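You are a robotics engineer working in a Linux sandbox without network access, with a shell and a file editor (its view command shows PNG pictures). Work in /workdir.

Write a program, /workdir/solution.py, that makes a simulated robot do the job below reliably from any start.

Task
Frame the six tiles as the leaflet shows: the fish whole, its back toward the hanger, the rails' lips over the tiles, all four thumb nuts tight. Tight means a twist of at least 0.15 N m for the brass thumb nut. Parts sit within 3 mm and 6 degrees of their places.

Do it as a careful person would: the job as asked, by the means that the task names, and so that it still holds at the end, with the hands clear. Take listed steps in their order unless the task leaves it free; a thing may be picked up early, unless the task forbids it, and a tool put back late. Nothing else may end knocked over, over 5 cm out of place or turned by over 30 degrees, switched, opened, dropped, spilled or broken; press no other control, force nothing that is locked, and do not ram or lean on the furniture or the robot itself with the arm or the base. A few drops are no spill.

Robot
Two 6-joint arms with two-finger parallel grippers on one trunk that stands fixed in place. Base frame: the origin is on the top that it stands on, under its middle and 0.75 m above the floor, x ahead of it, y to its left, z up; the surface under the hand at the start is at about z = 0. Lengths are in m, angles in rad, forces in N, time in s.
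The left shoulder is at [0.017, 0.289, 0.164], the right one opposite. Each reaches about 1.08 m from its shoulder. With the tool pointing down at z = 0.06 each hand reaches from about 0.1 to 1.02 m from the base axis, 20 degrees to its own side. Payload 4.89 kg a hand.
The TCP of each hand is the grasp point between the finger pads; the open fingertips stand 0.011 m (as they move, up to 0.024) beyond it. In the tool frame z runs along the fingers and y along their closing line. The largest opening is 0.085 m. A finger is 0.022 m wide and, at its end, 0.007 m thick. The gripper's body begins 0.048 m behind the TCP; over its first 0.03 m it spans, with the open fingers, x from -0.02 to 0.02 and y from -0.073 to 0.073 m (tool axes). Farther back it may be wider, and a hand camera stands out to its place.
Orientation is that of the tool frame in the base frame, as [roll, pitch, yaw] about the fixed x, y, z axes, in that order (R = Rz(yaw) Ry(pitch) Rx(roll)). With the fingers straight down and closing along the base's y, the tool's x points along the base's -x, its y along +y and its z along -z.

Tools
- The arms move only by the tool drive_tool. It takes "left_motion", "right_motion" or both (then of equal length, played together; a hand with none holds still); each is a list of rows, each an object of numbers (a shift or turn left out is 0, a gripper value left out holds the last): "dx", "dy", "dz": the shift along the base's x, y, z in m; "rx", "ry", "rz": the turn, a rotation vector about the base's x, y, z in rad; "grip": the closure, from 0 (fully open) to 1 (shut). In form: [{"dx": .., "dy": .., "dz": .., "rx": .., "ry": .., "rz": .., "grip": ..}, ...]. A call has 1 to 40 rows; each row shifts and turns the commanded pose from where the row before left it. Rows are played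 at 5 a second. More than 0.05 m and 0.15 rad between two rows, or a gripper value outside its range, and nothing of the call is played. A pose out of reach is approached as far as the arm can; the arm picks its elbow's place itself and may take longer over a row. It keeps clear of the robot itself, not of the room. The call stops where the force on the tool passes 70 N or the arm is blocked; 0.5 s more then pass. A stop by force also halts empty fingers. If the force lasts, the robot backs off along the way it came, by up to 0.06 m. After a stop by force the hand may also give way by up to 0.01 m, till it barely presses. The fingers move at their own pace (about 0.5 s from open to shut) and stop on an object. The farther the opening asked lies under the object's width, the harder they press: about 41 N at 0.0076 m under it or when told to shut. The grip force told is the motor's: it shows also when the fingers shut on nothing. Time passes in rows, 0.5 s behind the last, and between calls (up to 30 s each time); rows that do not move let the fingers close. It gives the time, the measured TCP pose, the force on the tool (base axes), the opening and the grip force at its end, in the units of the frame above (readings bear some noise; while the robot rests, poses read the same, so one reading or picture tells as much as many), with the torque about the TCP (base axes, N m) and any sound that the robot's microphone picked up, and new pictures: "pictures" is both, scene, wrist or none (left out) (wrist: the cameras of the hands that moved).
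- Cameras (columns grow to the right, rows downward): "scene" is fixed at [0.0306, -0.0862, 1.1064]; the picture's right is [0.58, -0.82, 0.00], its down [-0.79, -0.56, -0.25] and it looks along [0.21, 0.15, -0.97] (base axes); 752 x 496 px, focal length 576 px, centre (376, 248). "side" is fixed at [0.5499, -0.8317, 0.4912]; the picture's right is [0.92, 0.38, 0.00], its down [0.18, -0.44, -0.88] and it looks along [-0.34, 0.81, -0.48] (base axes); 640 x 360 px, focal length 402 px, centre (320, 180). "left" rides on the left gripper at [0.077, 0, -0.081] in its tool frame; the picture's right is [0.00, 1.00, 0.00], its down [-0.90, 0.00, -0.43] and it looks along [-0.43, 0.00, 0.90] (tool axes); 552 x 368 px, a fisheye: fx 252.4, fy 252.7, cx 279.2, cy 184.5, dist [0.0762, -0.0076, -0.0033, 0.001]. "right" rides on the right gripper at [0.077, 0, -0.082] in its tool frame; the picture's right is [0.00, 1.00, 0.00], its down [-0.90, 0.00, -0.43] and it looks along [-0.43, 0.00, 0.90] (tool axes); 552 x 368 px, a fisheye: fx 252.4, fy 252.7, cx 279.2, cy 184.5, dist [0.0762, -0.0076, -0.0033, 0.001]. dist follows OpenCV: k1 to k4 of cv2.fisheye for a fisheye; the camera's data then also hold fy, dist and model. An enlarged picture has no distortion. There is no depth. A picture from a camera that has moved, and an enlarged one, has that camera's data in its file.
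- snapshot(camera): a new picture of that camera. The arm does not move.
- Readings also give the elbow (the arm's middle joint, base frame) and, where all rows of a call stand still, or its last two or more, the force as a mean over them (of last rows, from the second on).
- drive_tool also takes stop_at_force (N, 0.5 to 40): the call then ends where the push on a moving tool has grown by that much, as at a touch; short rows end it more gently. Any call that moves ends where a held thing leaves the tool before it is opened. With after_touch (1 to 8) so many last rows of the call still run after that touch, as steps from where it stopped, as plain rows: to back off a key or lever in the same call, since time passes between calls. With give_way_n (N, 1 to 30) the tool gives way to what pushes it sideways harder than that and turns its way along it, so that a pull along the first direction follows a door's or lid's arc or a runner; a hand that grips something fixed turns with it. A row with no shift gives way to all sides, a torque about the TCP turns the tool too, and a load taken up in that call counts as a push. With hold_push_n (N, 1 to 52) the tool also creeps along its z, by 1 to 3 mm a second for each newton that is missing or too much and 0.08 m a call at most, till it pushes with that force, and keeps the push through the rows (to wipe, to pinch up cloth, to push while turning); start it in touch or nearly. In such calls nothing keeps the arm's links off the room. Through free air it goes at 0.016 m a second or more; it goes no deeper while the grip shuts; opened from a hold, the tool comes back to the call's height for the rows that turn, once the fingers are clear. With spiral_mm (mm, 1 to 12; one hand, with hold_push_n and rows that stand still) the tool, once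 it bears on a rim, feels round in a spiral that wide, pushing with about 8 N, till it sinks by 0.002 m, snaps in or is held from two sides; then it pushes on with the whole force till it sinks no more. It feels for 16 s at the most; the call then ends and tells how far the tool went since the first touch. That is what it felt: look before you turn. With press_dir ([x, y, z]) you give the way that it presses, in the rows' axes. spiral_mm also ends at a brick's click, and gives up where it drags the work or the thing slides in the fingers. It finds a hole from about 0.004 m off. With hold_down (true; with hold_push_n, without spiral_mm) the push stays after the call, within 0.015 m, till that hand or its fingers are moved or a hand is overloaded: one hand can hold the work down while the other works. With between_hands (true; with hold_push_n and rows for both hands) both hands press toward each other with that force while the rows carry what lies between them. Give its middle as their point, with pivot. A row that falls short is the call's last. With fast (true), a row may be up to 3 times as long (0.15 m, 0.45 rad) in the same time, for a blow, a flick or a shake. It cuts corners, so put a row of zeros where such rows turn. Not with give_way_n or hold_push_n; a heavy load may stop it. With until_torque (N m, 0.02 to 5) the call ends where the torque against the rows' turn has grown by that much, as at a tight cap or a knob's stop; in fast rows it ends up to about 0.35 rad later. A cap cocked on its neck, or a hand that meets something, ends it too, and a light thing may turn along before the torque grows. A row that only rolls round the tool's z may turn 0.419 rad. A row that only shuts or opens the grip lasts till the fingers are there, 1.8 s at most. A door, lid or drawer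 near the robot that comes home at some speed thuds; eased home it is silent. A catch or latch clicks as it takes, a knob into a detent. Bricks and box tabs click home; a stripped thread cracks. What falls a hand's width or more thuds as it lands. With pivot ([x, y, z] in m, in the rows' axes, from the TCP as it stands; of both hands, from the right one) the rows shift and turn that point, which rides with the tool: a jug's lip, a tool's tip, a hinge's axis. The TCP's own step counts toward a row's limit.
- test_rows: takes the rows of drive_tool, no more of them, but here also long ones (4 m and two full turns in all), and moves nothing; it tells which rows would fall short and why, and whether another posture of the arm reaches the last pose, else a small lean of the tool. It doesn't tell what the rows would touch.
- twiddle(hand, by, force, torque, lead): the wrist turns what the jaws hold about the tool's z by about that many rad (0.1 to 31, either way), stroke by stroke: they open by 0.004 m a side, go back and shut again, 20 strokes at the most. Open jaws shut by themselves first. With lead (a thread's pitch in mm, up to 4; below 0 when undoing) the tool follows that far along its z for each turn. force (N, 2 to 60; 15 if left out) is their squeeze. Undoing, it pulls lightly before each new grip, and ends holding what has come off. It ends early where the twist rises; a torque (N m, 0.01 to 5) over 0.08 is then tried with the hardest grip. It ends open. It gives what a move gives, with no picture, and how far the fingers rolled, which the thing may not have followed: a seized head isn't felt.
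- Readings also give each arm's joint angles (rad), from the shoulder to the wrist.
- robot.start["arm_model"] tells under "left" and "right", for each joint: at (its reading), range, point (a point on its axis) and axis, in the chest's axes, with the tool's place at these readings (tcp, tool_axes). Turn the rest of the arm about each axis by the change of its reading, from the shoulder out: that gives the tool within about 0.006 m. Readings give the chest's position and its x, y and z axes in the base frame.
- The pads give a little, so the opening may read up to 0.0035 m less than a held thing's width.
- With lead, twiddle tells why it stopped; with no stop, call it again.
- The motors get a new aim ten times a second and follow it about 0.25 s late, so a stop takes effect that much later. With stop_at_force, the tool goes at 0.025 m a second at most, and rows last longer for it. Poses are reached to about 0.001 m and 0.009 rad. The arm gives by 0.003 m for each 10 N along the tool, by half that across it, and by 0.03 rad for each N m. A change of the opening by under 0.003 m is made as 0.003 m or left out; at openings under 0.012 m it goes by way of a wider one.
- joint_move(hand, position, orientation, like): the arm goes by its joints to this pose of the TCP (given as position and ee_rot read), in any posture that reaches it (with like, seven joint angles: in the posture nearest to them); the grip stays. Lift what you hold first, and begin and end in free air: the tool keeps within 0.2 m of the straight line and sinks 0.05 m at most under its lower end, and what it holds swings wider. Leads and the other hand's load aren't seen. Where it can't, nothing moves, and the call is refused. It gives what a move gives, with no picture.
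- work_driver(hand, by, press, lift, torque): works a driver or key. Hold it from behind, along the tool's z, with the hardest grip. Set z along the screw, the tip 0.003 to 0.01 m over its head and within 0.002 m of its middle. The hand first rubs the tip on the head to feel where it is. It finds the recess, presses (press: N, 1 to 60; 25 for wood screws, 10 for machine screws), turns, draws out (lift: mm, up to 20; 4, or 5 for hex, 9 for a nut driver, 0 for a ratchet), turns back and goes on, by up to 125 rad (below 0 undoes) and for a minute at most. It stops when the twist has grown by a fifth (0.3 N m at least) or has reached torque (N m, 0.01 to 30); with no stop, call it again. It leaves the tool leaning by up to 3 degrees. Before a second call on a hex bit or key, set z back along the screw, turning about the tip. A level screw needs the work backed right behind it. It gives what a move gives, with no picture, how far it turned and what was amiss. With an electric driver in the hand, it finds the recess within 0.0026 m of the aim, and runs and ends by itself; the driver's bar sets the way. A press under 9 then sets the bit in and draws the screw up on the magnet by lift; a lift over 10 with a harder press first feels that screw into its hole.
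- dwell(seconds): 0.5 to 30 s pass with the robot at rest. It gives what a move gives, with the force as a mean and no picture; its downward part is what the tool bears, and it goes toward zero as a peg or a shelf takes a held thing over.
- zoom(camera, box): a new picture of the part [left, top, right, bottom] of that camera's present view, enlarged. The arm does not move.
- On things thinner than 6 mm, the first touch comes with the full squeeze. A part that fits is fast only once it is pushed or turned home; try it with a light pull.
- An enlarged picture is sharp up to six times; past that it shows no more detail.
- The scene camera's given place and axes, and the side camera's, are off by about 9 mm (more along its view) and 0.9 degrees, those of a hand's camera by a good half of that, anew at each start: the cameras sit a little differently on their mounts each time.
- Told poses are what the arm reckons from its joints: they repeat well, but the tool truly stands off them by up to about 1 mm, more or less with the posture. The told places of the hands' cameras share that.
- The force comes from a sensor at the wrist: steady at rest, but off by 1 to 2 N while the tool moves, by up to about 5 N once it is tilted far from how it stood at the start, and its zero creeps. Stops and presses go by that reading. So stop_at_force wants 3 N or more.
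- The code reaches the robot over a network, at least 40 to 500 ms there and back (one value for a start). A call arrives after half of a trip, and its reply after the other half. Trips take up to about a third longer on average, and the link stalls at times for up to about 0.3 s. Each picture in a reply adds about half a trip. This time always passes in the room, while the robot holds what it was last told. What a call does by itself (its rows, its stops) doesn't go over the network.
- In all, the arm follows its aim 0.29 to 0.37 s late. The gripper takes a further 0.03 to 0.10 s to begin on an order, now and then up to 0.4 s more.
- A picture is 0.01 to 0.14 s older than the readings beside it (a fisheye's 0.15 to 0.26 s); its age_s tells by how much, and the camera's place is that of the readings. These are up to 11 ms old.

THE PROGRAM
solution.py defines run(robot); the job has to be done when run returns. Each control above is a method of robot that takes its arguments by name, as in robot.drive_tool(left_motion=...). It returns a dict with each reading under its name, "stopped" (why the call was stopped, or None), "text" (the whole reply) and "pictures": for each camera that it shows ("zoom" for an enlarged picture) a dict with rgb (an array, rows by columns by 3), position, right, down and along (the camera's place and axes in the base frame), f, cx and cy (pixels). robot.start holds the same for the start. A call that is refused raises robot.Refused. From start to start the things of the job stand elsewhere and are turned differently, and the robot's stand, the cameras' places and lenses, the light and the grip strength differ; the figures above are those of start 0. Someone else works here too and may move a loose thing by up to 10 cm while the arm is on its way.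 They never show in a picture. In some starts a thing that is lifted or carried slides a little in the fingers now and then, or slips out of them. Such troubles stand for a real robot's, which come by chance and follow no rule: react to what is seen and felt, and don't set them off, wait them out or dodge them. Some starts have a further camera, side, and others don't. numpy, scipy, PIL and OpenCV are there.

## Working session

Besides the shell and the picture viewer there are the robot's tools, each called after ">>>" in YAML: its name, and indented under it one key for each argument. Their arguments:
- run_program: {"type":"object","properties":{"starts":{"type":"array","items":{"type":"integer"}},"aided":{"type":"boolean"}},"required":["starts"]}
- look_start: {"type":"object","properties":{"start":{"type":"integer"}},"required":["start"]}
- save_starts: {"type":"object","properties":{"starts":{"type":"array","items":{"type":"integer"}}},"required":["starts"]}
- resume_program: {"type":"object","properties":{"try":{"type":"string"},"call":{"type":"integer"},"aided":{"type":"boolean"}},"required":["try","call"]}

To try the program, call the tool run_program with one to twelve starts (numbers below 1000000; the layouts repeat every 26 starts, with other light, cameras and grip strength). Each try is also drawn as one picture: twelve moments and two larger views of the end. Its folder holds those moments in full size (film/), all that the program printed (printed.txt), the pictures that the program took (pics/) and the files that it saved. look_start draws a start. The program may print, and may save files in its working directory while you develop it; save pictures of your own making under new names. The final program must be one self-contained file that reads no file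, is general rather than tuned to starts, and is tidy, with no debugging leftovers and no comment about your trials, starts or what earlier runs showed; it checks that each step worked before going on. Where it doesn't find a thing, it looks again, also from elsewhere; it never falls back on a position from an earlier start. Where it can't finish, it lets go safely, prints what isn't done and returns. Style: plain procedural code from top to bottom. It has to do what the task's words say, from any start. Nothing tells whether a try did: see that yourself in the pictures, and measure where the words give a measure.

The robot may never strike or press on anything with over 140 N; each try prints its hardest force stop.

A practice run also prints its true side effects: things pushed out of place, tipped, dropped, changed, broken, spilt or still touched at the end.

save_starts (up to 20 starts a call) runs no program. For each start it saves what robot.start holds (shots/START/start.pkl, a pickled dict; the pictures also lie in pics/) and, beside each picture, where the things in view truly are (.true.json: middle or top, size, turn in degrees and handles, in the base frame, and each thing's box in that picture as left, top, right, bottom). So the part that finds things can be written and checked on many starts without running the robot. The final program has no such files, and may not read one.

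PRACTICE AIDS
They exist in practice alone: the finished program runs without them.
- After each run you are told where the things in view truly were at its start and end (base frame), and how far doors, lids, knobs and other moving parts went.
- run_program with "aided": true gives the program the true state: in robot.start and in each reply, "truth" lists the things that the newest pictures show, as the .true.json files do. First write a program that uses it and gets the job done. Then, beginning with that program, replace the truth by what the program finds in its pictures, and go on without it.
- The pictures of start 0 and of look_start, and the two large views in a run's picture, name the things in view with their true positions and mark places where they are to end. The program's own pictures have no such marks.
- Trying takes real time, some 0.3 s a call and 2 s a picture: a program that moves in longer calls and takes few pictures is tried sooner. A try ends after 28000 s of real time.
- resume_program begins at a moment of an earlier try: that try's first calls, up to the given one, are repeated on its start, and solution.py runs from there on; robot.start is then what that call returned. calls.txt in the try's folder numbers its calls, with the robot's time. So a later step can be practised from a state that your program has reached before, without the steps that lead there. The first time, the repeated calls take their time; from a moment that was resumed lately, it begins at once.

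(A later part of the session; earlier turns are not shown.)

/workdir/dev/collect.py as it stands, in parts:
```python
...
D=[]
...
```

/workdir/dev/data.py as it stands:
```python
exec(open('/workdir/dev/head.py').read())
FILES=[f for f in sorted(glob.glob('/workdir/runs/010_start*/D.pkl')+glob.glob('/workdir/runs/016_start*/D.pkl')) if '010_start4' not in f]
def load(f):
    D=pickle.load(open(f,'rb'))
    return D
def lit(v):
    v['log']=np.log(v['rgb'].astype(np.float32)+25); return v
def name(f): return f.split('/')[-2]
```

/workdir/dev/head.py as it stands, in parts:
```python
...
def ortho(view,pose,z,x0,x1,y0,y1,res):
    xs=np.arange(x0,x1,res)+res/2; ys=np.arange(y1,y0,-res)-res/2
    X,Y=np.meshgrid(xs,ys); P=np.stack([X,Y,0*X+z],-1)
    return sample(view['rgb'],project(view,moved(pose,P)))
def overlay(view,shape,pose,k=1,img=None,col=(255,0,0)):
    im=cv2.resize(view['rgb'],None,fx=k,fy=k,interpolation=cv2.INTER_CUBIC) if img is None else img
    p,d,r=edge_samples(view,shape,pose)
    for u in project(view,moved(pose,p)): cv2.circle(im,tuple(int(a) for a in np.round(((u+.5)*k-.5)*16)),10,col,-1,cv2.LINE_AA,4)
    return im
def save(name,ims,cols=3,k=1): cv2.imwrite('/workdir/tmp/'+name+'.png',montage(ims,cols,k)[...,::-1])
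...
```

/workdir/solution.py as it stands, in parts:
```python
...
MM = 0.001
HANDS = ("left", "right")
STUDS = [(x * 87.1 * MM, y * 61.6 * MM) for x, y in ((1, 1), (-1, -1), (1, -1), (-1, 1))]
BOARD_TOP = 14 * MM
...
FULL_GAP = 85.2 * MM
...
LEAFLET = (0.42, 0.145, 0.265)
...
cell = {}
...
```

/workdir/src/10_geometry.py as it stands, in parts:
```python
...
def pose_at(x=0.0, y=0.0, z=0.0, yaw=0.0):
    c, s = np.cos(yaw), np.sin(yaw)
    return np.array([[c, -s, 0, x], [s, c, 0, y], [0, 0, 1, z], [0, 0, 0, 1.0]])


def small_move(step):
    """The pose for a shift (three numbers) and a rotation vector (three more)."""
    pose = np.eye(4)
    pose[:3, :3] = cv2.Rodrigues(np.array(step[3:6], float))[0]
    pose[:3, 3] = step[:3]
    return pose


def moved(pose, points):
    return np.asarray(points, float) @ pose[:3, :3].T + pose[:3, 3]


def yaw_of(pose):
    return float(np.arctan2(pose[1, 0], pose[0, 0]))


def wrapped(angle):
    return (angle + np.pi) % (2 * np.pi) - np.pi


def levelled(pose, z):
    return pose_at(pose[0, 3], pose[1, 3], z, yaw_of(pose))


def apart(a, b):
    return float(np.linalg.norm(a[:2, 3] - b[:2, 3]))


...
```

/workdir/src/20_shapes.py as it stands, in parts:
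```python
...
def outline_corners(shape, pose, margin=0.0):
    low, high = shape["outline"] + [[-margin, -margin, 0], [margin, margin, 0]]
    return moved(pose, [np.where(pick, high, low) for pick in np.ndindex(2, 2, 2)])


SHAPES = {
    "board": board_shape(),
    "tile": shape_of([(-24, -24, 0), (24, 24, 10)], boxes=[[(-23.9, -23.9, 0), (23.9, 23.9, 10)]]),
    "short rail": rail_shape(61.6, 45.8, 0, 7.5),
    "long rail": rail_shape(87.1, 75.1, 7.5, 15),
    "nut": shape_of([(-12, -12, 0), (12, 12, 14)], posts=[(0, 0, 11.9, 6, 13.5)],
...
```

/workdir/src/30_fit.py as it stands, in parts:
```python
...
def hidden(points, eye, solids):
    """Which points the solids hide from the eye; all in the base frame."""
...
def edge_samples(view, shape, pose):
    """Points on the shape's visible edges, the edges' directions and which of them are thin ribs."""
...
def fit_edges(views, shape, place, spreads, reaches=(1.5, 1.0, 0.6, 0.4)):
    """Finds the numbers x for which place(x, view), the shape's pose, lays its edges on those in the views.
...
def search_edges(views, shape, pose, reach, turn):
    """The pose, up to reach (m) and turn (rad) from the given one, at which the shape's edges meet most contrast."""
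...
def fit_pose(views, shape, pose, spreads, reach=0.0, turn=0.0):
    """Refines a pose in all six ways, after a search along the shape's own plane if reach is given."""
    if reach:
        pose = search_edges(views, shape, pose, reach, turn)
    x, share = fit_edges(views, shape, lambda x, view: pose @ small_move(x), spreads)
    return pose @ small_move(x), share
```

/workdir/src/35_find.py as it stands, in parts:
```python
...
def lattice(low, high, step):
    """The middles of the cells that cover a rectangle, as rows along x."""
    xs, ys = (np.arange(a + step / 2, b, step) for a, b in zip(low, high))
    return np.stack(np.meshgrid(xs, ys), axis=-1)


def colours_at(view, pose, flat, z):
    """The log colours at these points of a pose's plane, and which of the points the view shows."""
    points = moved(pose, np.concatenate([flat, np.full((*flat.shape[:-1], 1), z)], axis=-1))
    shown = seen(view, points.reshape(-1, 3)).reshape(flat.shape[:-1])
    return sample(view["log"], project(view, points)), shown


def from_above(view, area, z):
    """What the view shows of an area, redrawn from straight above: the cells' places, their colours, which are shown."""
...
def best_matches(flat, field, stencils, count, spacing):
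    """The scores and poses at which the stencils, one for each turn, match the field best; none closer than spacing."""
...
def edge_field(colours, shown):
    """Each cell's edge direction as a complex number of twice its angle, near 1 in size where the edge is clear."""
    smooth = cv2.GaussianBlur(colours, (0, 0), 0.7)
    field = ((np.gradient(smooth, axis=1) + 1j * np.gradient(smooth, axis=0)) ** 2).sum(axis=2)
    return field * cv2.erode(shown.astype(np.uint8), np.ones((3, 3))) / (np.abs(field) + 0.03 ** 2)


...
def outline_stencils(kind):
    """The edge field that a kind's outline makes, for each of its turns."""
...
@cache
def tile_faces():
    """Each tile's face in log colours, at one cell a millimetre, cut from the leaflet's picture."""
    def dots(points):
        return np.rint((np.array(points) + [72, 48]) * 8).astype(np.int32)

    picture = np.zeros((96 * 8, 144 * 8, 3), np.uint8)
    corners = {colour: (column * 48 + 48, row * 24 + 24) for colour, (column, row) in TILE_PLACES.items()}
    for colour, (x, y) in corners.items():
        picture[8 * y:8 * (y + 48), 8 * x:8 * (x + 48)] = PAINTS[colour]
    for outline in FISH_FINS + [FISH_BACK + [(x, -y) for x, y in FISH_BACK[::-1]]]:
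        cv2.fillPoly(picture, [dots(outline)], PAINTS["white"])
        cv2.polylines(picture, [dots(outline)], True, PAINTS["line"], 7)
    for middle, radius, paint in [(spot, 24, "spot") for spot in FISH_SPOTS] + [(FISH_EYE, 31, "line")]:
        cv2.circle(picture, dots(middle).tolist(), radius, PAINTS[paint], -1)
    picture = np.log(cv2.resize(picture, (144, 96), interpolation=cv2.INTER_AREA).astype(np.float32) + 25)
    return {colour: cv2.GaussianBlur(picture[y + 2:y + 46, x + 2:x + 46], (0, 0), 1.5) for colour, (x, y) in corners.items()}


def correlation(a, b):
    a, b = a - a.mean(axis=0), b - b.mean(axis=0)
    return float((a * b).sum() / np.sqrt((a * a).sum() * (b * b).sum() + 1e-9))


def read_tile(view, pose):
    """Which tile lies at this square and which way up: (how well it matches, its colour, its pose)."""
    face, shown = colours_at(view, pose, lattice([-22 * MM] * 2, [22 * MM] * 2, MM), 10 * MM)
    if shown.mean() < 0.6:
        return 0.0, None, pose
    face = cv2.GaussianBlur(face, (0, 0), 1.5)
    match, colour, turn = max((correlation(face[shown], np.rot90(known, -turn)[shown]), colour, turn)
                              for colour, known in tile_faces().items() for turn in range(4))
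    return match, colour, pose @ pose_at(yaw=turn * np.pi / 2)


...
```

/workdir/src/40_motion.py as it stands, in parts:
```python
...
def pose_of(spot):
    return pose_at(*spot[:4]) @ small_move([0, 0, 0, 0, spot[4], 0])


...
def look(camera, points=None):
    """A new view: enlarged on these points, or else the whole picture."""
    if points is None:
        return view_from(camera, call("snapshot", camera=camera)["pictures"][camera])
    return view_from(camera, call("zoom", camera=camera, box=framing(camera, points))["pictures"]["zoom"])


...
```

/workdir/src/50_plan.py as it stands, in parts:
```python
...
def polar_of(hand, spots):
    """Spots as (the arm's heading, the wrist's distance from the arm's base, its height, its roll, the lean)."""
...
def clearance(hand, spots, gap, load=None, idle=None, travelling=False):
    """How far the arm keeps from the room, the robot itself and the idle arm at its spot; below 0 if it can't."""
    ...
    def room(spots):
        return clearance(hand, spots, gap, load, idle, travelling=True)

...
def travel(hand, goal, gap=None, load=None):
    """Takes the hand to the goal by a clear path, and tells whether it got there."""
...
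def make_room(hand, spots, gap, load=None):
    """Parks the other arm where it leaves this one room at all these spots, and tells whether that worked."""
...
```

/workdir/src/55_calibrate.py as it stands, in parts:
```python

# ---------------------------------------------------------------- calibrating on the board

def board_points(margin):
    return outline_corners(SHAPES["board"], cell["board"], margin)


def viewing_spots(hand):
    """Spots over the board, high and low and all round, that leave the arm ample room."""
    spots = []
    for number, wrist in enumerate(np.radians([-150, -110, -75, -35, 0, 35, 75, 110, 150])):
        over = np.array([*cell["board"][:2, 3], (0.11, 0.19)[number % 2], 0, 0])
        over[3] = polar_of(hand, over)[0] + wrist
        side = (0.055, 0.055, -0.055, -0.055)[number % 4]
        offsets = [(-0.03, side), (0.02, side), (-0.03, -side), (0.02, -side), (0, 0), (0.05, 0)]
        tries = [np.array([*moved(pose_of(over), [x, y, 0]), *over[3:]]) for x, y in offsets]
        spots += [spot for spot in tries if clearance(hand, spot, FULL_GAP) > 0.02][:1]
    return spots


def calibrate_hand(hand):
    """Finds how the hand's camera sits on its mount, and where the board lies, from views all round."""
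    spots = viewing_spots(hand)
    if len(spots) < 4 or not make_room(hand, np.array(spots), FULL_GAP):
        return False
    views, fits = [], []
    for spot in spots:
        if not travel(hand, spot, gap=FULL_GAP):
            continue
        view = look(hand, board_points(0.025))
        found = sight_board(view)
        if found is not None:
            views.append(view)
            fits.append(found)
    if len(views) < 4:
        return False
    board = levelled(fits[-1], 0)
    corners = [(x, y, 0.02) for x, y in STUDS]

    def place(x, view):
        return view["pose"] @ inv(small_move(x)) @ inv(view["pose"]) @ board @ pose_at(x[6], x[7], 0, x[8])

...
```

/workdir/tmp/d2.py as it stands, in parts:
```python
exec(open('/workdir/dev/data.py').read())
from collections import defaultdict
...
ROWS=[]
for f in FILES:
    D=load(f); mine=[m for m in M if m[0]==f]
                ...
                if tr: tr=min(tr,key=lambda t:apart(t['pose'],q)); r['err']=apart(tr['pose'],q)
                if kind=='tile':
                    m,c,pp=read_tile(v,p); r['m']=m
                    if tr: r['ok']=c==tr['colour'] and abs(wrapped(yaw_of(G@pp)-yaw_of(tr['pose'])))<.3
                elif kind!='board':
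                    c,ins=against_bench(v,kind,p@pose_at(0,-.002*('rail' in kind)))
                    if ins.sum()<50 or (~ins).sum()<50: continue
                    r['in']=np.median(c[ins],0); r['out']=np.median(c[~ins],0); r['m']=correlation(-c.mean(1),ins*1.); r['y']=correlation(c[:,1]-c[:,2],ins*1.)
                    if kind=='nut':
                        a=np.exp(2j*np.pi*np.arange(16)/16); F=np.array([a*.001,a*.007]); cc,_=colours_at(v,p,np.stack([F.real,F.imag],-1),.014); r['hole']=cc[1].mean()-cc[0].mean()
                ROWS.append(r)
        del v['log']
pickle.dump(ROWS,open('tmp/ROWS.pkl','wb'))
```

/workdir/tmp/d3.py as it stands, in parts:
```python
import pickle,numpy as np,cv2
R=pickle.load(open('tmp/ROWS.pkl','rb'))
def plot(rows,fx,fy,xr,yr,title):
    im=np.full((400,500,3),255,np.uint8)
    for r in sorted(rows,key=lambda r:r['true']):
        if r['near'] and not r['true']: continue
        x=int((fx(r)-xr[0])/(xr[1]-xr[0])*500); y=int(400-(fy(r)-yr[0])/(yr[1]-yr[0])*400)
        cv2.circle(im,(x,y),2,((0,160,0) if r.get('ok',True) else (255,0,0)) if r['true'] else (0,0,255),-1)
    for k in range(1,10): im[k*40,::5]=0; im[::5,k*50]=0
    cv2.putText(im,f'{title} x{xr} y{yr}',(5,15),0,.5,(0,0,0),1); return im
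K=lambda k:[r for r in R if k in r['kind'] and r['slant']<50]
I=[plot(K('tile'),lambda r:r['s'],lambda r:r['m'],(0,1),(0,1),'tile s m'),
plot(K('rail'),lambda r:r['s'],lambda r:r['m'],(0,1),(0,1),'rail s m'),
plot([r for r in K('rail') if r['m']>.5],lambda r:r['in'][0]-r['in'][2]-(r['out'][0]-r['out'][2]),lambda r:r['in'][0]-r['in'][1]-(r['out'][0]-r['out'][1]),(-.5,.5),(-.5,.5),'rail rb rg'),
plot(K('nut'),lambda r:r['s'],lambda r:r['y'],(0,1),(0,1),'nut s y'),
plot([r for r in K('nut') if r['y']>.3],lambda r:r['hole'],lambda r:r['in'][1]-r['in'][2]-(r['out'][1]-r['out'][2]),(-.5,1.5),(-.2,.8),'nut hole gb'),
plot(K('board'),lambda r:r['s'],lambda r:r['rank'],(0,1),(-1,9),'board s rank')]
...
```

View /workdir/tmp/a.png

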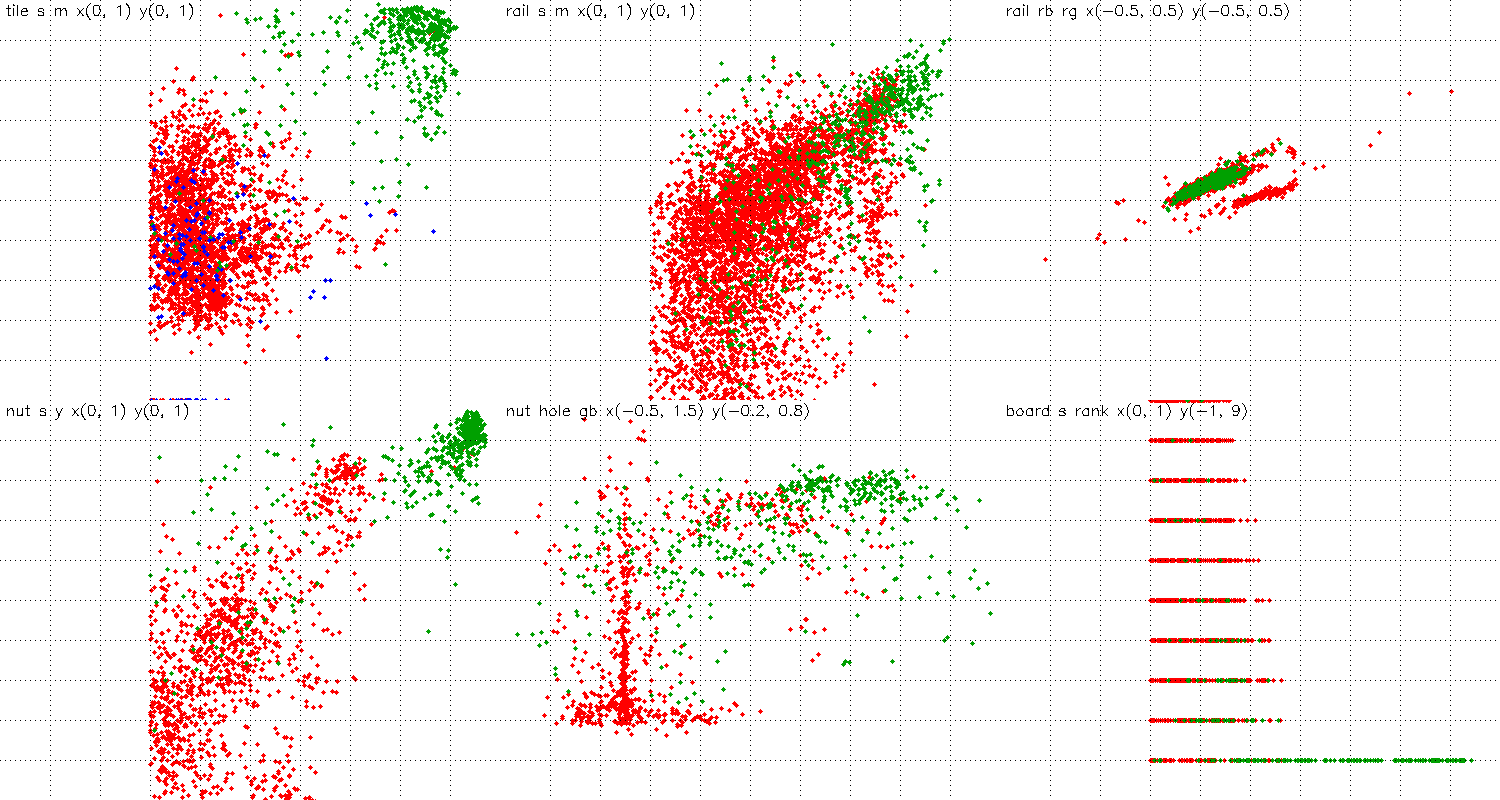

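```bash
cd /workdir && python3 - <<'E'
t=open('src/35_find.py').read()
a=t.index('def read_tile'); 
t=t[:a]+'''def fit_flat(view, kind, pose, reach=3 * MM):
    """Refines the pose of a thing that lies flat."""
    turn = 0.0 if kind == "nut" else reach / np.abs(SHAPES[kind]["outline"]).max()
    return fit_pose([view], SHAPES[kind], pose, [reach, reach, 0.7 * MM, 0.004, 0.004, max(turn, 1e-4)], reach, turn)


def stands_out(view, kind, pose, weights, strips):
    """How well a mix of the colours follows a part's silhouette, in the worst of these strips of its plane."""
    eye, matches = view["pose"][:3, 3], []
    for low, high in strips:
        flat = lattice(low, high, MM)
        colours, shown = colours_at(view, pose, flat, 7 * MM)
        points = moved(pose, np.c_[flat[shown], np.full(shown.sum(), 7 * MM)])
        points += (points - eye) * 7 * MM / (eye[2] - points[:, 2:])
        covered = hidden(points, eye, [(pose, SHAPES[kind])])
        matches.append(correlation(colours[shown] @ weights, 1.0 * covered) if shown.mean() > 0.5 else 0.0)
    return min(matches)


def read_tile(view, pose):
    face, shown = colours_at(view, pose, lattice([-22 * MM] * 2, [22 * MM] * 2, MM), 10 * MM)
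    if shown.mean() < 0.6:
        return 0.0, None, pose
    face = cv2.GaussianBlur(face, (0, 0), 1.5)
    match, colour, turn = max((correlation(face[shown], np.rot90(known, -turn)[shown]), colour, turn)
                              for colour, known in tile_faces().items() for turn in range(4))
    return match, colour, pose @ pose_at(yaw=turn * np.pi / 2)


def read_rail(view, kind, pose):
    end = SHAPES[kind]["outline"][1, 0]
    ends = [np.sort(side * np.array([(end - 0.012, -0.007), (end + 0.012, 0.007)]), axis=0) for side in (-1, 1)]
    sides = [np.sort(side * np.array([(-end, 0), (end, 0.024)]), axis=0) for side in (-1, 1)]
    fits = [fit_flat(view, kind, pose @ pose_at(yaw=turn) @ pose_at(0, -2 * MM), 5 * MM) for turn in (0, np.pi)]
    pose = max(fits, key=lambda fit: fit[1])[0]
    return stands_out(view, kind, pose, [-1, -1, -1], ends + sides), None, pose


def read_nut(view, pose):
    circle = np.exp(2j * np.pi * np.arange(16) / 16) * [[1.2 * MM], [7 * MM]]
    hole, face = colours_at(view, pose, np.stack([circle.real, circle.imag], axis=-1), 14 * MM)[0].mean(axis=(1, 2))
    return stands_out(view, "nut", pose, [0, 1, -1], [([-0.022] * 2, [0.022] * 2)]) * (face - hole > 0.1), None, pose


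def read_part(view, kind, pose):
    """Judges what lies at a matched outline: how like that kind it is, its colour, and its pose the right way round."""
    if "rail" in kind:
        return read_rail(view, kind, pose)
    pose = fit_flat(view, kind, pose)[0]
    return read_tile(view, pose) if kind == "tile" else read_nut(view, pose)
'''
open('src/35_find.py','w').write(t)
t=open('tmp/d2.py').read()
a=t.index("                if kind=='tile':"); b=t.index("                ROWS.append(r)")
t=t[:a]+'''                if kind!='board':
                    if s<.45 or slant>50: continue
                    m,c,pp=read_part(v,kind,p); r['m']=m; r['pp']=pp; q=G@pp
                    tr=[t for t in ALL if t['kind']==kind and apart(t['pose'],q)<.016]; r['true']=bool(tr)
                    if tr: tr=min(tr,key=lambda t:apart(t['pose'],q)); r['ok']=c==tr['colour'] and (kind=='nut' or abs(wrapped(yaw_of(q)-yaw_of(tr['pose'])))<.3)
'''+t[b:]
t=t.replace("for f in FILES:","for f in FILES[int(sys.argv[1])::2]:").replace("'tmp/ROWS.pkl'","'tmp/ROWS%s.pkl'%sys.argv[1]")
open('tmp/d2.py','w').write(t)
t=open('tmp/d3.py').read()
t=t.replace("R=pickle.load(open('tmp/ROWS.pkl','rb'))","R=pickle.load(open('tmp/ROWS0.pkl','rb'))+pickle.load(open('tmp/ROWS1.pkl','rb'))")
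t=t[:t.index('I=[')]+'''I=[plot([r for r in K(k) if (r['tag'] in('zoom','park1','park2'))==sc],lambda r:r['s'],lambda r:r['m'],(0,1),(0,1),k+' scene'*sc) for sc in (True,False) for k in ('tile','rail','nut')]
cv2.imwrite('tmp/a.png',np.vstack([np.hstack(I[:3]),np.hstack(I[3:])]))
'''
open('tmp/d3.py','w').write(t)
E
export OMP_NUM_THREADS=1 OPENBLAS_NUM_THREADS=1; time (python3 tmp/d2.py 0 & python3 tmp/d2.py 1; wait); python3 tmp/d3.py
```

```text
real	4m1.002s
user	6m59.931s
sys	0m3.513s
```

View /workdir/tmp/a.png

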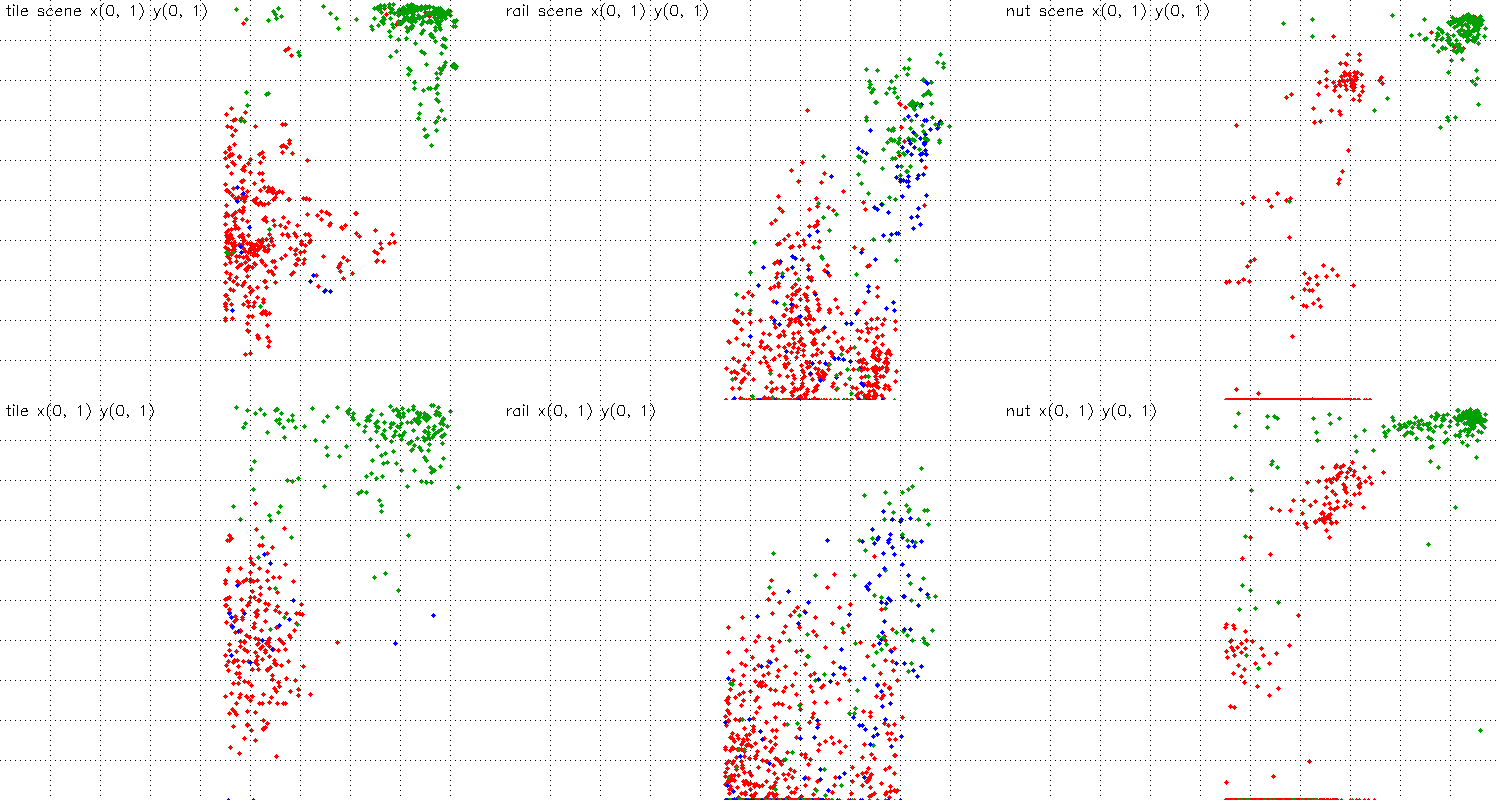

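```bash
cd /workdir && cat > tmp/d4.py <<'E'
exec(open('/workdir/dev/data.py').read())
R=pickle.load(open('tmp/ROWS0.pkl','rb'))+pickle.load(open('tmp/ROWS1.pkl','rb'))
A=[r for r in R if 'rail' in r['kind'] and r['true'] and r['s']>.75 and r['tag']=='zoom' and (not r['ok'] or r['m']<.65)][::3][:14]
A+=[r for r in R if 'rail' in r['kind'] and r['true'] and r['s']>.75 and r['tag']=='part' and (not r['ok'] or r['m']<.65)][::3][:10]
B=[r for r in R if r['kind']=='tile' and r['true'] and r['s']>.7 and r['m']<.8][::2][:24]
ims=[];im2=[];cur=None
for r in sorted(A+B,key=lambda r:r['f']):
    if cur!=r['f']: cur=r['f']; D=load('runs/'+cur+'/D.pkl')
    v=D[r['i']]; k=r['kind']; w=.115 if 'rail' in k else .035; res=.0005
    z=.015 if 'rail' in k else .01
    im=ortho(v,r['pp'],z,-w,w,-.035,.035,res)
    p,d,_=edge_samples(v,SHAPES[k],r['pp']); e=moved(inv(r['pp']),v['pose'][:3,3]); q=e+(p-e)*((z-e[2])/(p[:,2]-e[2]))[:,None]
    for u in q: im[int(np.clip((.035-u[1])/res,0,139)),int(np.clip((u[0]+w)/res,0,im.shape[1]-1))]=(0,255,255)
    cv2.putText(im,'%s %s %.2f'%(r['tag'],r['ok'],r['m']),(2,12),0,.45,(255,0,0),1)
    (ims if 'rail' in k else im2).append(im)
save('a',ims,4); save('b',im2,12)
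E
python3 tmp/d4.py
```

```text
(no output)
```

View /workdir/tmp/a.png

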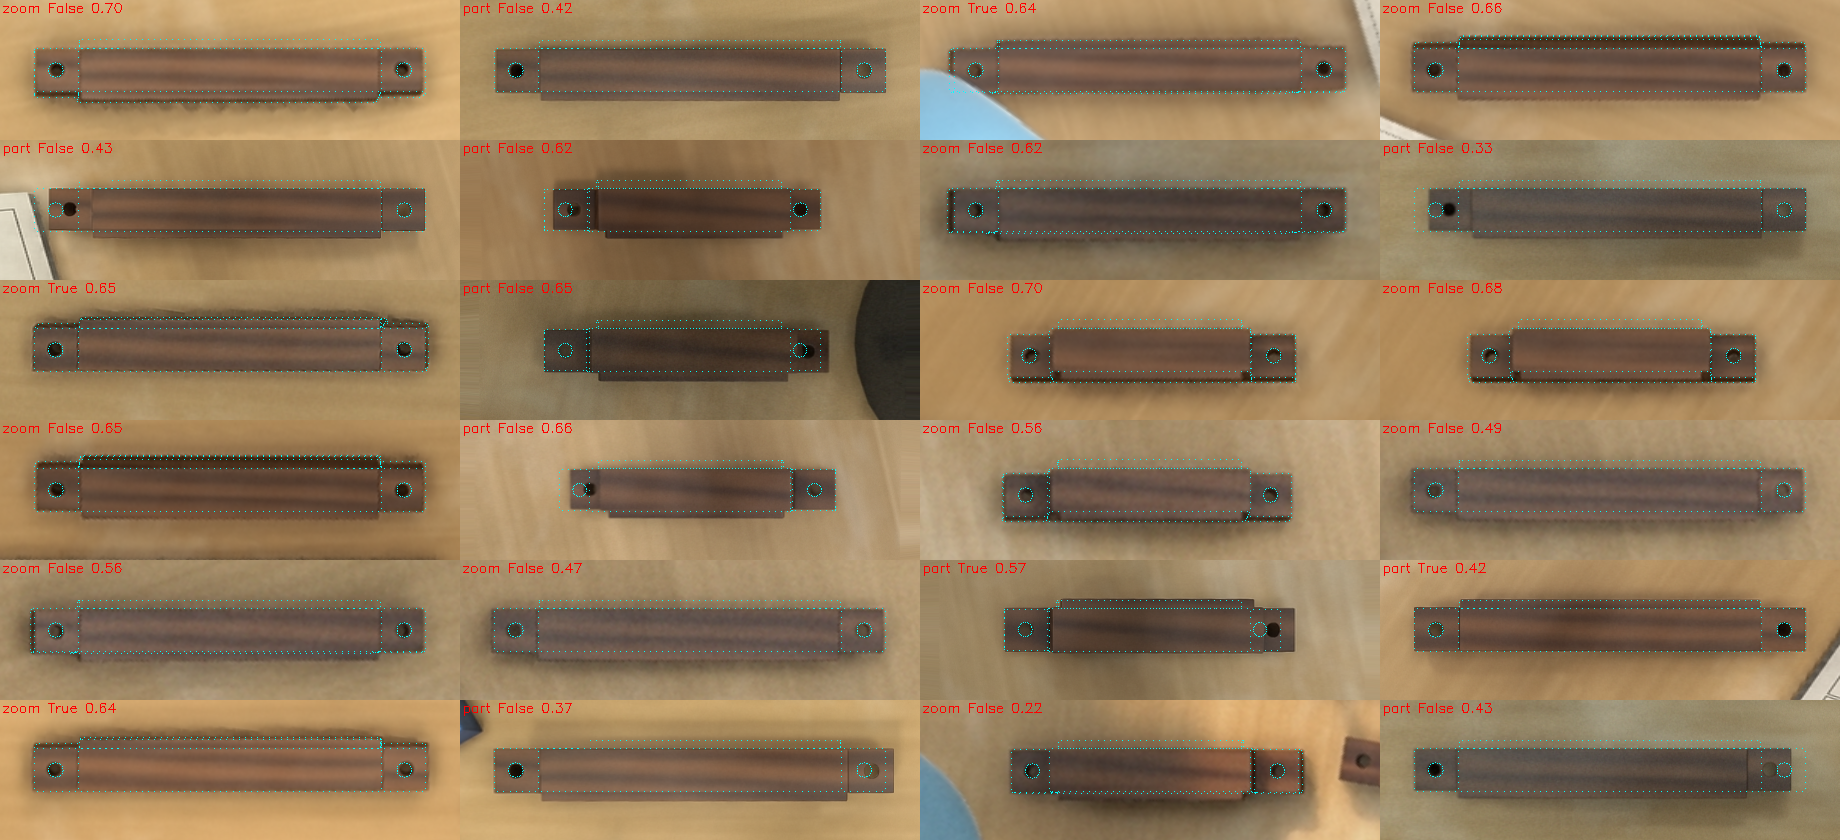

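View /workdir/tmp/b.png

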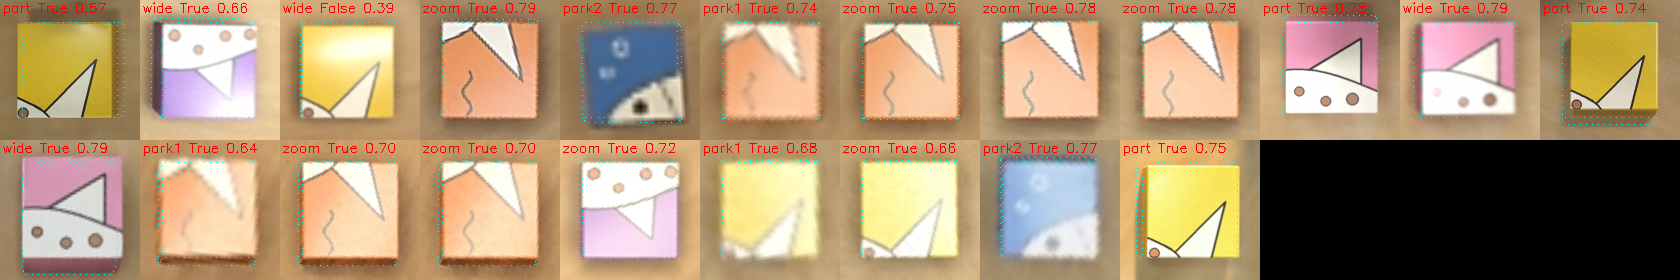

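```bash
cd /workdir && python3 - <<'E'
t=open('src/35_find.py').read()
t=t.replace('''        matches.append(correlation(colours[shown] @ weights, 1.0 * covered) if shown.mean() > 0.5 else 0.0)
    return min(matches)''','''        matches.append(correlation(colours[shown] @ weights, 1.0 * covered) if shown.mean() > 0.5 else 0.0)
    return np.array(matches)''').replace("silhouette, in the worst of these strips","silhouette, in each of these strips")
a=t.index("def read_rail"); b=t.index("def read_part")
t=t[:a]+'''def read_rail(view, kind, pose):
    end = SHAPES[kind]["outline"][1, 0]
    strips = [np.sort(side * np.array(strip), axis=0) for side in (-1, 1)
              for strip in ([(end - 0.01, -0.007), (end + 0.01, 0.007)], [(-end, 0.003), (end, 0.022)])]
    body = fit_flat(view, kind, pose @ pose_at(0, -2 * MM), 5 * MM)[0]
    poses = [fit_flat(view, kind, body @ pose_at(yaw=turn), 5 * MM)[0] for turn in (0, np.pi)]
    matches = [stands_out(view, kind, pose, [-1, -1, -1], strips) for pose in poses]
    best = np.argmax([match[1::2].sum() for match in matches])
    return matches[best].min(), None, poses[best]


def read_nut(view, pose):
    circle = np.exp(2j * np.pi * np.arange(16) / 16) * [[1.2 * MM], [7 * MM]]
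    hole, face = colours_at(view, pose, np.stack([circle.real, circle.imag], axis=-1), 14 * MM)[0].mean(axis=(1, 2))
    return stands_out(view, "nut", pose, [0, 1, -1], [([-0.022] * 2, [0.022] * 2)])[0] * (face - hole > 0.1), None, pose


'''+t[b:]+'''

def find_board(view, area):
    """The board's pose, by its outline and its brass hanger, or None."""
    plan = from_above(view, area, BOARD_TOP)
    if plan is None:
        return None
    score, pose = best_matches(plan[0], edge_field(*plan[1:]), outline_stencils("board"), 1, 0)[0]
    poses = [pose, pose @ pose_at(yaw=np.pi)]
    hangers = [colours_at(view, pose, lattice((-0.008, 0.077), (0.008, 0.091), MM), 0.008) for pose in poses]
    brass = [np.median(colours @ [0, 1, -1]) if shown.mean() > 0.5 else np.nan for colours, shown in hangers]
    if abs(brass[0] - brass[1]) > 0.1:
        return poses[np.argmax(brass)] if score > 0.4 else None
    if cell["board"] is None or score < 0.4:
        return None
    return min(poses, key=lambda pose: abs(yaw_of(inv(cell["board"]) @ pose)))


def find_leaflet(view):
    """The pose of the leaflet's foot, where a pale sheet rises from the wood, or None."""
    plan = from_above(view, BENCH + [(0.3, 0), (0.05, 0)], 0.0)
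    if plan is None:
        return None
    flat, colours, shown = plan
    paleness = np.clip(colours @ [-1, 0, 1] - np.median((colours @ [-1, 0, 1])[shown]), 0, 0.25) * shown / 0.25
    cells, stencils = lattice([-0.261] * 2, [0.261] * 2, GRAIN), {}
    for turn in np.radians(np.arange(-114, -65, 2)):
        x, y = np.moveaxis(cells @ pose_at(yaw=turn)[:2, :2], -1, 0)
        sheet = (abs(x) < LEAFLET[0] / 2) & (y > 0) & (y < 0.03)
        around = (abs(x) < LEAFLET[0] / 2 + 0.04) & (abs(y) < 0.03) & ~sheet
        stencils[turn] = sheet / sheet.sum() - around / around.sum()
    score, pose = best_matches(flat, paleness, stencils, 1, 0)[0]
    return pose if score > 0.3 else None
'''
t=t.replace('''def tile_faces():
    """Each tile's face in log colours, at one cell a millimetre, cut from the leaflet's picture."""''','''def tile_faces():
    """Each tile's face at one cell a millimetre, cut from the leaflet's picture."""''')
t=t.replace('''    return {colour: cv2.GaussianBlur(picture[y + 2:y + 46, x + 2:x + 46], (0, 0), 1.5) for colour, (x, y) in corners.items()}''','''    return {colour: pattern_of(picture[y + 2:y + 46, x + 2:x + 46]) for colour, (x, y) in corners.items()}''')
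t=t.replace('''@cache
def tile_faces''','''def pattern_of(face):
    """A face without its grain and without the slow shading that glare leaves on it."""
    return cv2.GaussianBlur(face, (0, 0), 1.5) - cv2.GaussianBlur(face, (0, 0), 7)


@cache
def tile_faces''').replace("    face = cv2.GaussianBlur(face, (0, 0), 1.5)\n    match","    face = pattern_of(face)\n    match")
open('src/35_find.py','w').write(t)

open('src/55_calibrate.py','w').write('''
# ---------------------------------------------------------------- calibrating on the board

def board_points(margin):
    return outline_corners(SHAPES["board"], cell["board"], margin)


def area_round(pose, reach):
    return pose[:2, 3] + [[-reach], [reach]]


def viewing_spots(hand):
    """Spots over the board, high and low and all round, that leave the arm ample room."""
    spots = []
    for number, wrist in enumerate(np.radians([-150, -110, -75, -35, 0, 35, 75, 110, 150])):
        over = np.array([*cell["board"][:2, 3], (0.11, 0.19)[number % 2], 0, 0])
        over[3] = polar_of(hand, over)[0] + wrist
        side = (0.055, 0.055, -0.055, -0.055)[number % 4]
        offsets = [(-0.03, side), (0.02, side), (-0.03, -side), (0.02, -side), (0, 0), (0.05, 0)]
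        tries = [np.array([*moved(pose_of(over), [x, y, 0]), *over[3:]]) for x, y in offsets]
        spots += [spot for spot in tries if clearance(hand, spot, FULL_GAP) > 0.02][:1]
    return spots


def sight_board(view):
    """The board's pose as a camera that is not yet calibrated sees it, or None."""
    pose = find_board(view, area_round(cell["board"], 0.25))
    if pose is None:
        return None
    for reach in (8 * MM, 3 * MM):
        pose = search_edges([view], SHAPES["board"], pose, reach, 0.03)
        x, share = fit_edges([view], SHAPES["board"], lambda x, view: pose @ small_move(x), [0.01] * 3 + [0.02] * 3,
                             reaches=(4, 2.5, 1.5, 1, 0.6, 0.4))
        pose = pose @ small_move(x)
    return pose if share > 0.55 else None


def solve_mount(views, sightings):
    """The camera's correction and the board's pose that agree with all these views, and the share of edges met."""
    board = levelled(sightings[-1], 0)
    corners = [(x, y, 0.02) for x, y in STUDS]

    def place(x, view):
        return view["pose"] @ inv(small_move(x)) @ inv(view["pose"]) @ board @ pose_at(x[6], x[7], 0, x[8])

    def misses(x):
        gaps = [moved(place(x, view), corners) - moved(pose, corners) for view, pose in zip(views, sightings)]
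        return np.concatenate([np.ravel(gaps), 0.03 * x[:6]])

    rough = least_squares(misses, np.zeros(9), loss="cauchy", f_scale=2 * MM).x
    fine, share = fit_edges(views, SHAPES["board"], lambda x, view: place(rough + x, view), [0.005] * 3 + [0.01] * 6)
    x = rough + fine
    return small_move(x), board @ pose_at(x[6], x[7], 0, x[8]), share


def calibrate_hand(hand):
    """Finds how the hand's camera sits on its mount, and where the board lies, from views all round."""
    spots = viewing_spots(hand)
    if len(spots) < 4 or not make_room(hand, np.array(spots), FULL_GAP):
        return False
    views, sightings = [], []
    for spot in spots:
        if not travel(hand, spot, gap=FULL_GAP):
            continue
        view = look(hand, board_points(0.025 if views else 0.06))
        pose = sight_board(view)
        if pose is not None:
            views.append(view)
            sightings.append(pose)
            cell["board"] = levelled(pose, 0)
    if len(views) < 4:
        return False
    correction, board, share = solve_mount(views, sightings)
    if share < 0.6:
        return False
    cell["correction"][hand] = cell["correction"][hand] @ correction
    cell["board"] = board
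    return True
''')
E
cat > tmp/c1.py <<'E'
exec(open('/workdir/dev/data.py').read())
def fmt(p): return np.round(p[:3,3]*1000,1).tolist()+np.round(np.degrees(Rotation.from_matrix(p[:3,:3]).as_rotvec()),2).tolist()
OUT={}
for f in FILES[int(sys.argv[1])::2]:
    D=load(f); T0=[v for v in D if v['tag']=='parked'][0]['truth']; B=[t for t in T0 if t['kind']=='board'][0]['pose']
    L=([t['pose'] for v in D for t in v['truth'] if t['kind']=='leaflet']+[None])[0]
    v=lit([v for v in D if v['tag']=='parked'][0]); cell['board']=None; t0=time.time()
    b=find_board(v,BENCH); l=find_leaflet(v); t1=time.time()-t0
    if b is None: print(name(f),'no board'); b=B
    fix=B@inv(b); OUT[f]={'scene':fix}
    print(name(f),'board',fmt(inv(B)@b)[:2],fmt(inv(B)@b)[5],'leaflet',l is not None and L is not None and [fmt(inv(L)@fix@l)[i] for i in (0,1,5)],round(t1,1))
    for h in HANDS:
        V=[lit(v) for v in D if v['tag']=='cal' and v['camera']==h]; cell['board']=b; t0=time.time()
        S=[sight_board(v) for v in V]; G=[i for i,s in enumerate(S) if s is not None]
        if len(G)<4: print('   ',h,len(V),len(G)); continue
        c,bb,sh=solve_mount([V[i] for i in G],[S[i] for i in G]); OUT[f][h]=c
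        print('   ',h,len(V),len(G),fmt(c),round(sh,2),[fmt(inv(B)@bb)[i] for i in (0,1,5)],round(time.time()-t0,1))
pickle.dump(OUT,open('tmp/CAL%s.pkl'%sys.argv[1],'wb'))
E
export OMP_NUM_THREADS=1 OPENBLAS_NUM_THREADS=1; time (python3 tmp/c1.py 0 >tmp/o0 & python3 tmp/c1.py 1 >tmp/o1; wait); cat tmp/o0 tmp/o1
```

```text
010_start0 board [7.1, 13.8] -0.35 leaflet [-2.7, -0.3, 0.35] 1.3
    left 9 9 [1.7, 3.9, 6.1, 0.25, 0.46, 0.01] 0.92 [0.9, -0.2, 0.26] 3.0
    right 9 9 [-2.7, -5.7, -1.4, -0.92, -0.11, -0.28] 0.93 [-0.1, 1.2, 0.35] 3.1
010_start2 board [5.2, -11.2] 0.82 leaflet [3.2, 2.7, -0.82] 1.1
    left 9 9 [-2.5, 6.3, 0.3, -0.39, 0.37, -0.55] 0.89 [0.6, -1.1, 0.32] 3.2
    right 9 9 [0.6, 3.2, -5.4, -0.29, 0.09, -0.61] 0.91 [0.7, 0.7, 0.37] 3.1
010_start5 board [-0.4, -17.2] 0.29 leaflet [1.9, 1.2, -1.29] 1.0
    left 9 9 [-3.3, 0.4, -4.5, -0.5, 0.22, 0.38] 0.88 [0.3, -0.2, 0.44] 2.9
    right 0 0
010_start7 board [-3.8, 14.4] 0.02 leaflet [3.6, 1.9, 0.98] 1.0
    left 9 9 [-2.0, 0.0, 3.4, 0.65, 0.31, -0.02] 0.93 [1.4, 1.5, -0.2] 3.2
    right 9 9 [-2.1, 4.0, 4.6, 0.31, -0.57, -0.14] 0.88 [-0.0, 0.6, -0.24] 3.2
016_start13 board [-16.0, -25.0] 0.24 leaflet [0.6, -3.6, -1.24] 0.9
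    left 9 9 [2.5, 4.1, 0.1, -0.01, 0.54, 0.34] 0.91 [-0.2, -0.4, 0.01] 2.8
    right 9 9 [-3.4, -0.3, 3.3, -0.54, 0.44, 0.15] 0.89 [0.7, -1.3, 0.03] 3.1
016_start16 board [9.3, -22.5] 0.06 leaflet [3.9, -0.6, -1.06] 0.9
    left 9 6 [-1.5, -3.0, 8.8, 0.21, 0.51, -0.04] 0.87 [1.0, -0.0, 0.25] 2.8
    right 9 4 [1.8, -3.8, 7.3, 0.05, 0.4, -0.71] 0.77 [0.1, 0.3, 0.3] 2.9
016_start20 board [6.0, 5.0] 0.24 leaflet [-3.4, 1.4, -2.24] 1.0
    left 9 9 [4.0, 3.8, 7.2, -0.35, -0.02, -0.34] 0.84 [-0.5, 0.3, 0.07] 2.9
    right 9 9 [2.6, -0.7, 3.4, 0.1, 0.39, -0.01] 0.91 [-0.0, -0.0, 0.09] 3.3
016_start5 board [-0.4, -17.2] 0.29 leaflet [5.9, 1.2, -1.29] 0.9
    left 9 9 [-3.8, 0.7, -4.7, -0.42, 0.29, 0.27] 0.89 [0.3, -0.3, 0.58] 2.8
    right 9 9 [-1.1, 1.2, 1.1, -0.13, 0.33, 0.32] 0.83 [-0.1, -2.2, 0.47] 3.2
010_start1 board [2.0, -14.0] 0.24 leaflet [-4.8, -5.3, -1.24] 1.3
    left 9 9 [0.1, -1.7, 2.3, 0.31, -0.09, 0.62] 0.9 [0.1, -1.0, -0.14] 3.1
    right 9 9 [7.2, -7.1, -6.4, -0.42, -0.18, 0.21] 0.92 [0.2, 0.3, -0.33] 3.1
010_start3 board [6.5, -1.3] 0.43 leaflet [-2.0, -0.6, 0.57] 1.1
    left 9 9 [2.9, -3.3, -7.2, -0.24, 0.43, -0.1] 0.73 [0.9, -1.3, 0.06] 3.1
    right 9 9 [-7.1, -1.9, 7.0, -0.0, -0.28, 0.01] 0.79 [-0.9, -0.2, 0.03] 3.2
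010_start6 board [-16.8, -1.8] 2.01 leaflet [1.1, 3.1, -1.01] 0.9
    left 9 9 [4.6, 2.4, -5.8, -0.33, -0.2, -0.14] 0.87 [0.6, -0.9, 0.59] 3.2
    right 9 9 [2.6, 2.8, 0.7, 0.58, -0.2, -0.24] 0.65 [0.0, 0.3, 0.55] 3.1
010_start8 board [-27.1, -116.6] 171.79 leaflet [-48.8, -428.4, -171.79] 0.8
    left 9 9 [-1.1, 1.3, 3.9, 0.2, -0.43, 0.42] 0.93 [0.6, -0.5, -0.06] 2.3
    right 9 9 [0.8, -0.4, -2.4, 0.35, -0.04, 0.17] 0.86 [0.9, -0.5, -0.08] 2.5
016_start15 board [9.3, 3.3] -0.58 leaflet [-2.5, 1.5, -0.42] 0.9
    left 9 3
    right 9 9 [-0.6, 3.4, -5.9, 0.22, -0.12, 0.24] 0.78 [-1.3, -0.4, -0.05] 3.1
016_start18 board [-1.4, 4.1] -1.35 leaflet [-2.7, 1.5, 2.35] 1.1
    left 9 9 [2.1, -1.9, -5.0, -0.08, 0.25, 0.49] 0.84 [-0.2, 1.4, -0.27] 2.8
    right 9 9 [2.6, 0.9, 1.3, -0.61, 0.08, 0.23] 0.83 [-0.4, -0.6, -0.45] 2.9
016_start4 board [18.0, -11.0] 0.24 leaflet [1.2, -2.6, -1.24] 0.8
    left 9 9 [1.2, 2.0, 1.1, -0.81, 0.14, 0.05] 0.86 [-0.9, -0.0, 0.04] 2.7
    right 9 9 [-5.7, -2.1, -6.5, -0.05, -0.31, -0.27] 0.84 [-0.4, 0.2, -0.05] 3.1
real	0m54.567s
user	1m37.185s
sys	0m4.382s
```

```bash
cd /workdir && cat > tmp/c2.py <<'E'
exec(open('/workdir/dev/data.py').read())
ims=[]
D=load('runs/010_start8/D.pkl'); ims.append(cv2.resize([v for v in D if v['tag']=='parked'][0]['rgb'],(552,552)))
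for f,h in (('016_start15','left'),('016_start16','right'),('010_start6','right')):
    D=load('runs/%s/D.pkl'%f); B=[t for t in [v for v in D if v['tag']=='parked'][0]['truth'] if t['kind']=='board'][0]['pose']; cell['board']=B
    n=0
    for v in [lit(v) for v in D if v['tag']=='cal' and v['camera']==h]:
        plan=from_above(v,area_round(B,.25),BOARD_TOP); sc,p=best_matches(plan[0], edge_field(*plan[1:]), outline_stencils("board"), 1, 0)[0]
        pose=find_board(v,area_round(B,.25)); share=0
        if pose is not None:
          for reach in (8 * MM, 3 * MM):
            pose = search_edges([v], SHAPES["board"], pose, reach, 0.03)
            x, share = fit_edges([v], SHAPES["board"], lambda x, view: pose @ small_move(x), [0.01] * 3 + [0.02] * 3, reaches=(4, 2.5, 1.5, 1, 0.6, 0.4))
            pose = pose @ small_move(x)
        print(f,round(sc,2),round(apart(p,B)*1000),round(share,2))
        if share<.62 and n<2: ims.append(overlay(v,SHAPES['board'],pose if pose is not None else p)); n+=1
save('a',ims,4)
E
python3 tmp/c2.py
```

```text
016_start15 0.45 8 0.49
016_start15 0.64 7 0.97
016_start15 0.44 6 0.42
016_start15 0.66 4 0.76
016_start15 0.46 6 0.46
016_start15 0.69 6 0.89
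016_start15 0.43 6 0.45
016_start15 0.62 4 0.96
016_start15 0.5 7 0.49
016_start16 0.46 68 0.28
016_start16 0.61 6 0.9
016_start16 0.39 0 0
016_start16 0.65 4 0.96
016_start16 0.42 7 0.45
016_start16 0.63 6 0.91
016_start16 0.54 74 0.31
016_start16 0.64 6 0.93
016_start16 0.46 72 0.22
010_start6 0.6 0 0.96
010_start6 0.82 0 0.92
010_start6 0.63 3 0.92
010_start6 0.82 3 0.91
010_start6 0.65 0 0.84
010_start6 0.82 2 0.91
010_start6 0.62 3 0.81
010_start6 0.84 2 0.92
010_start6 0.61 0 0.89
```

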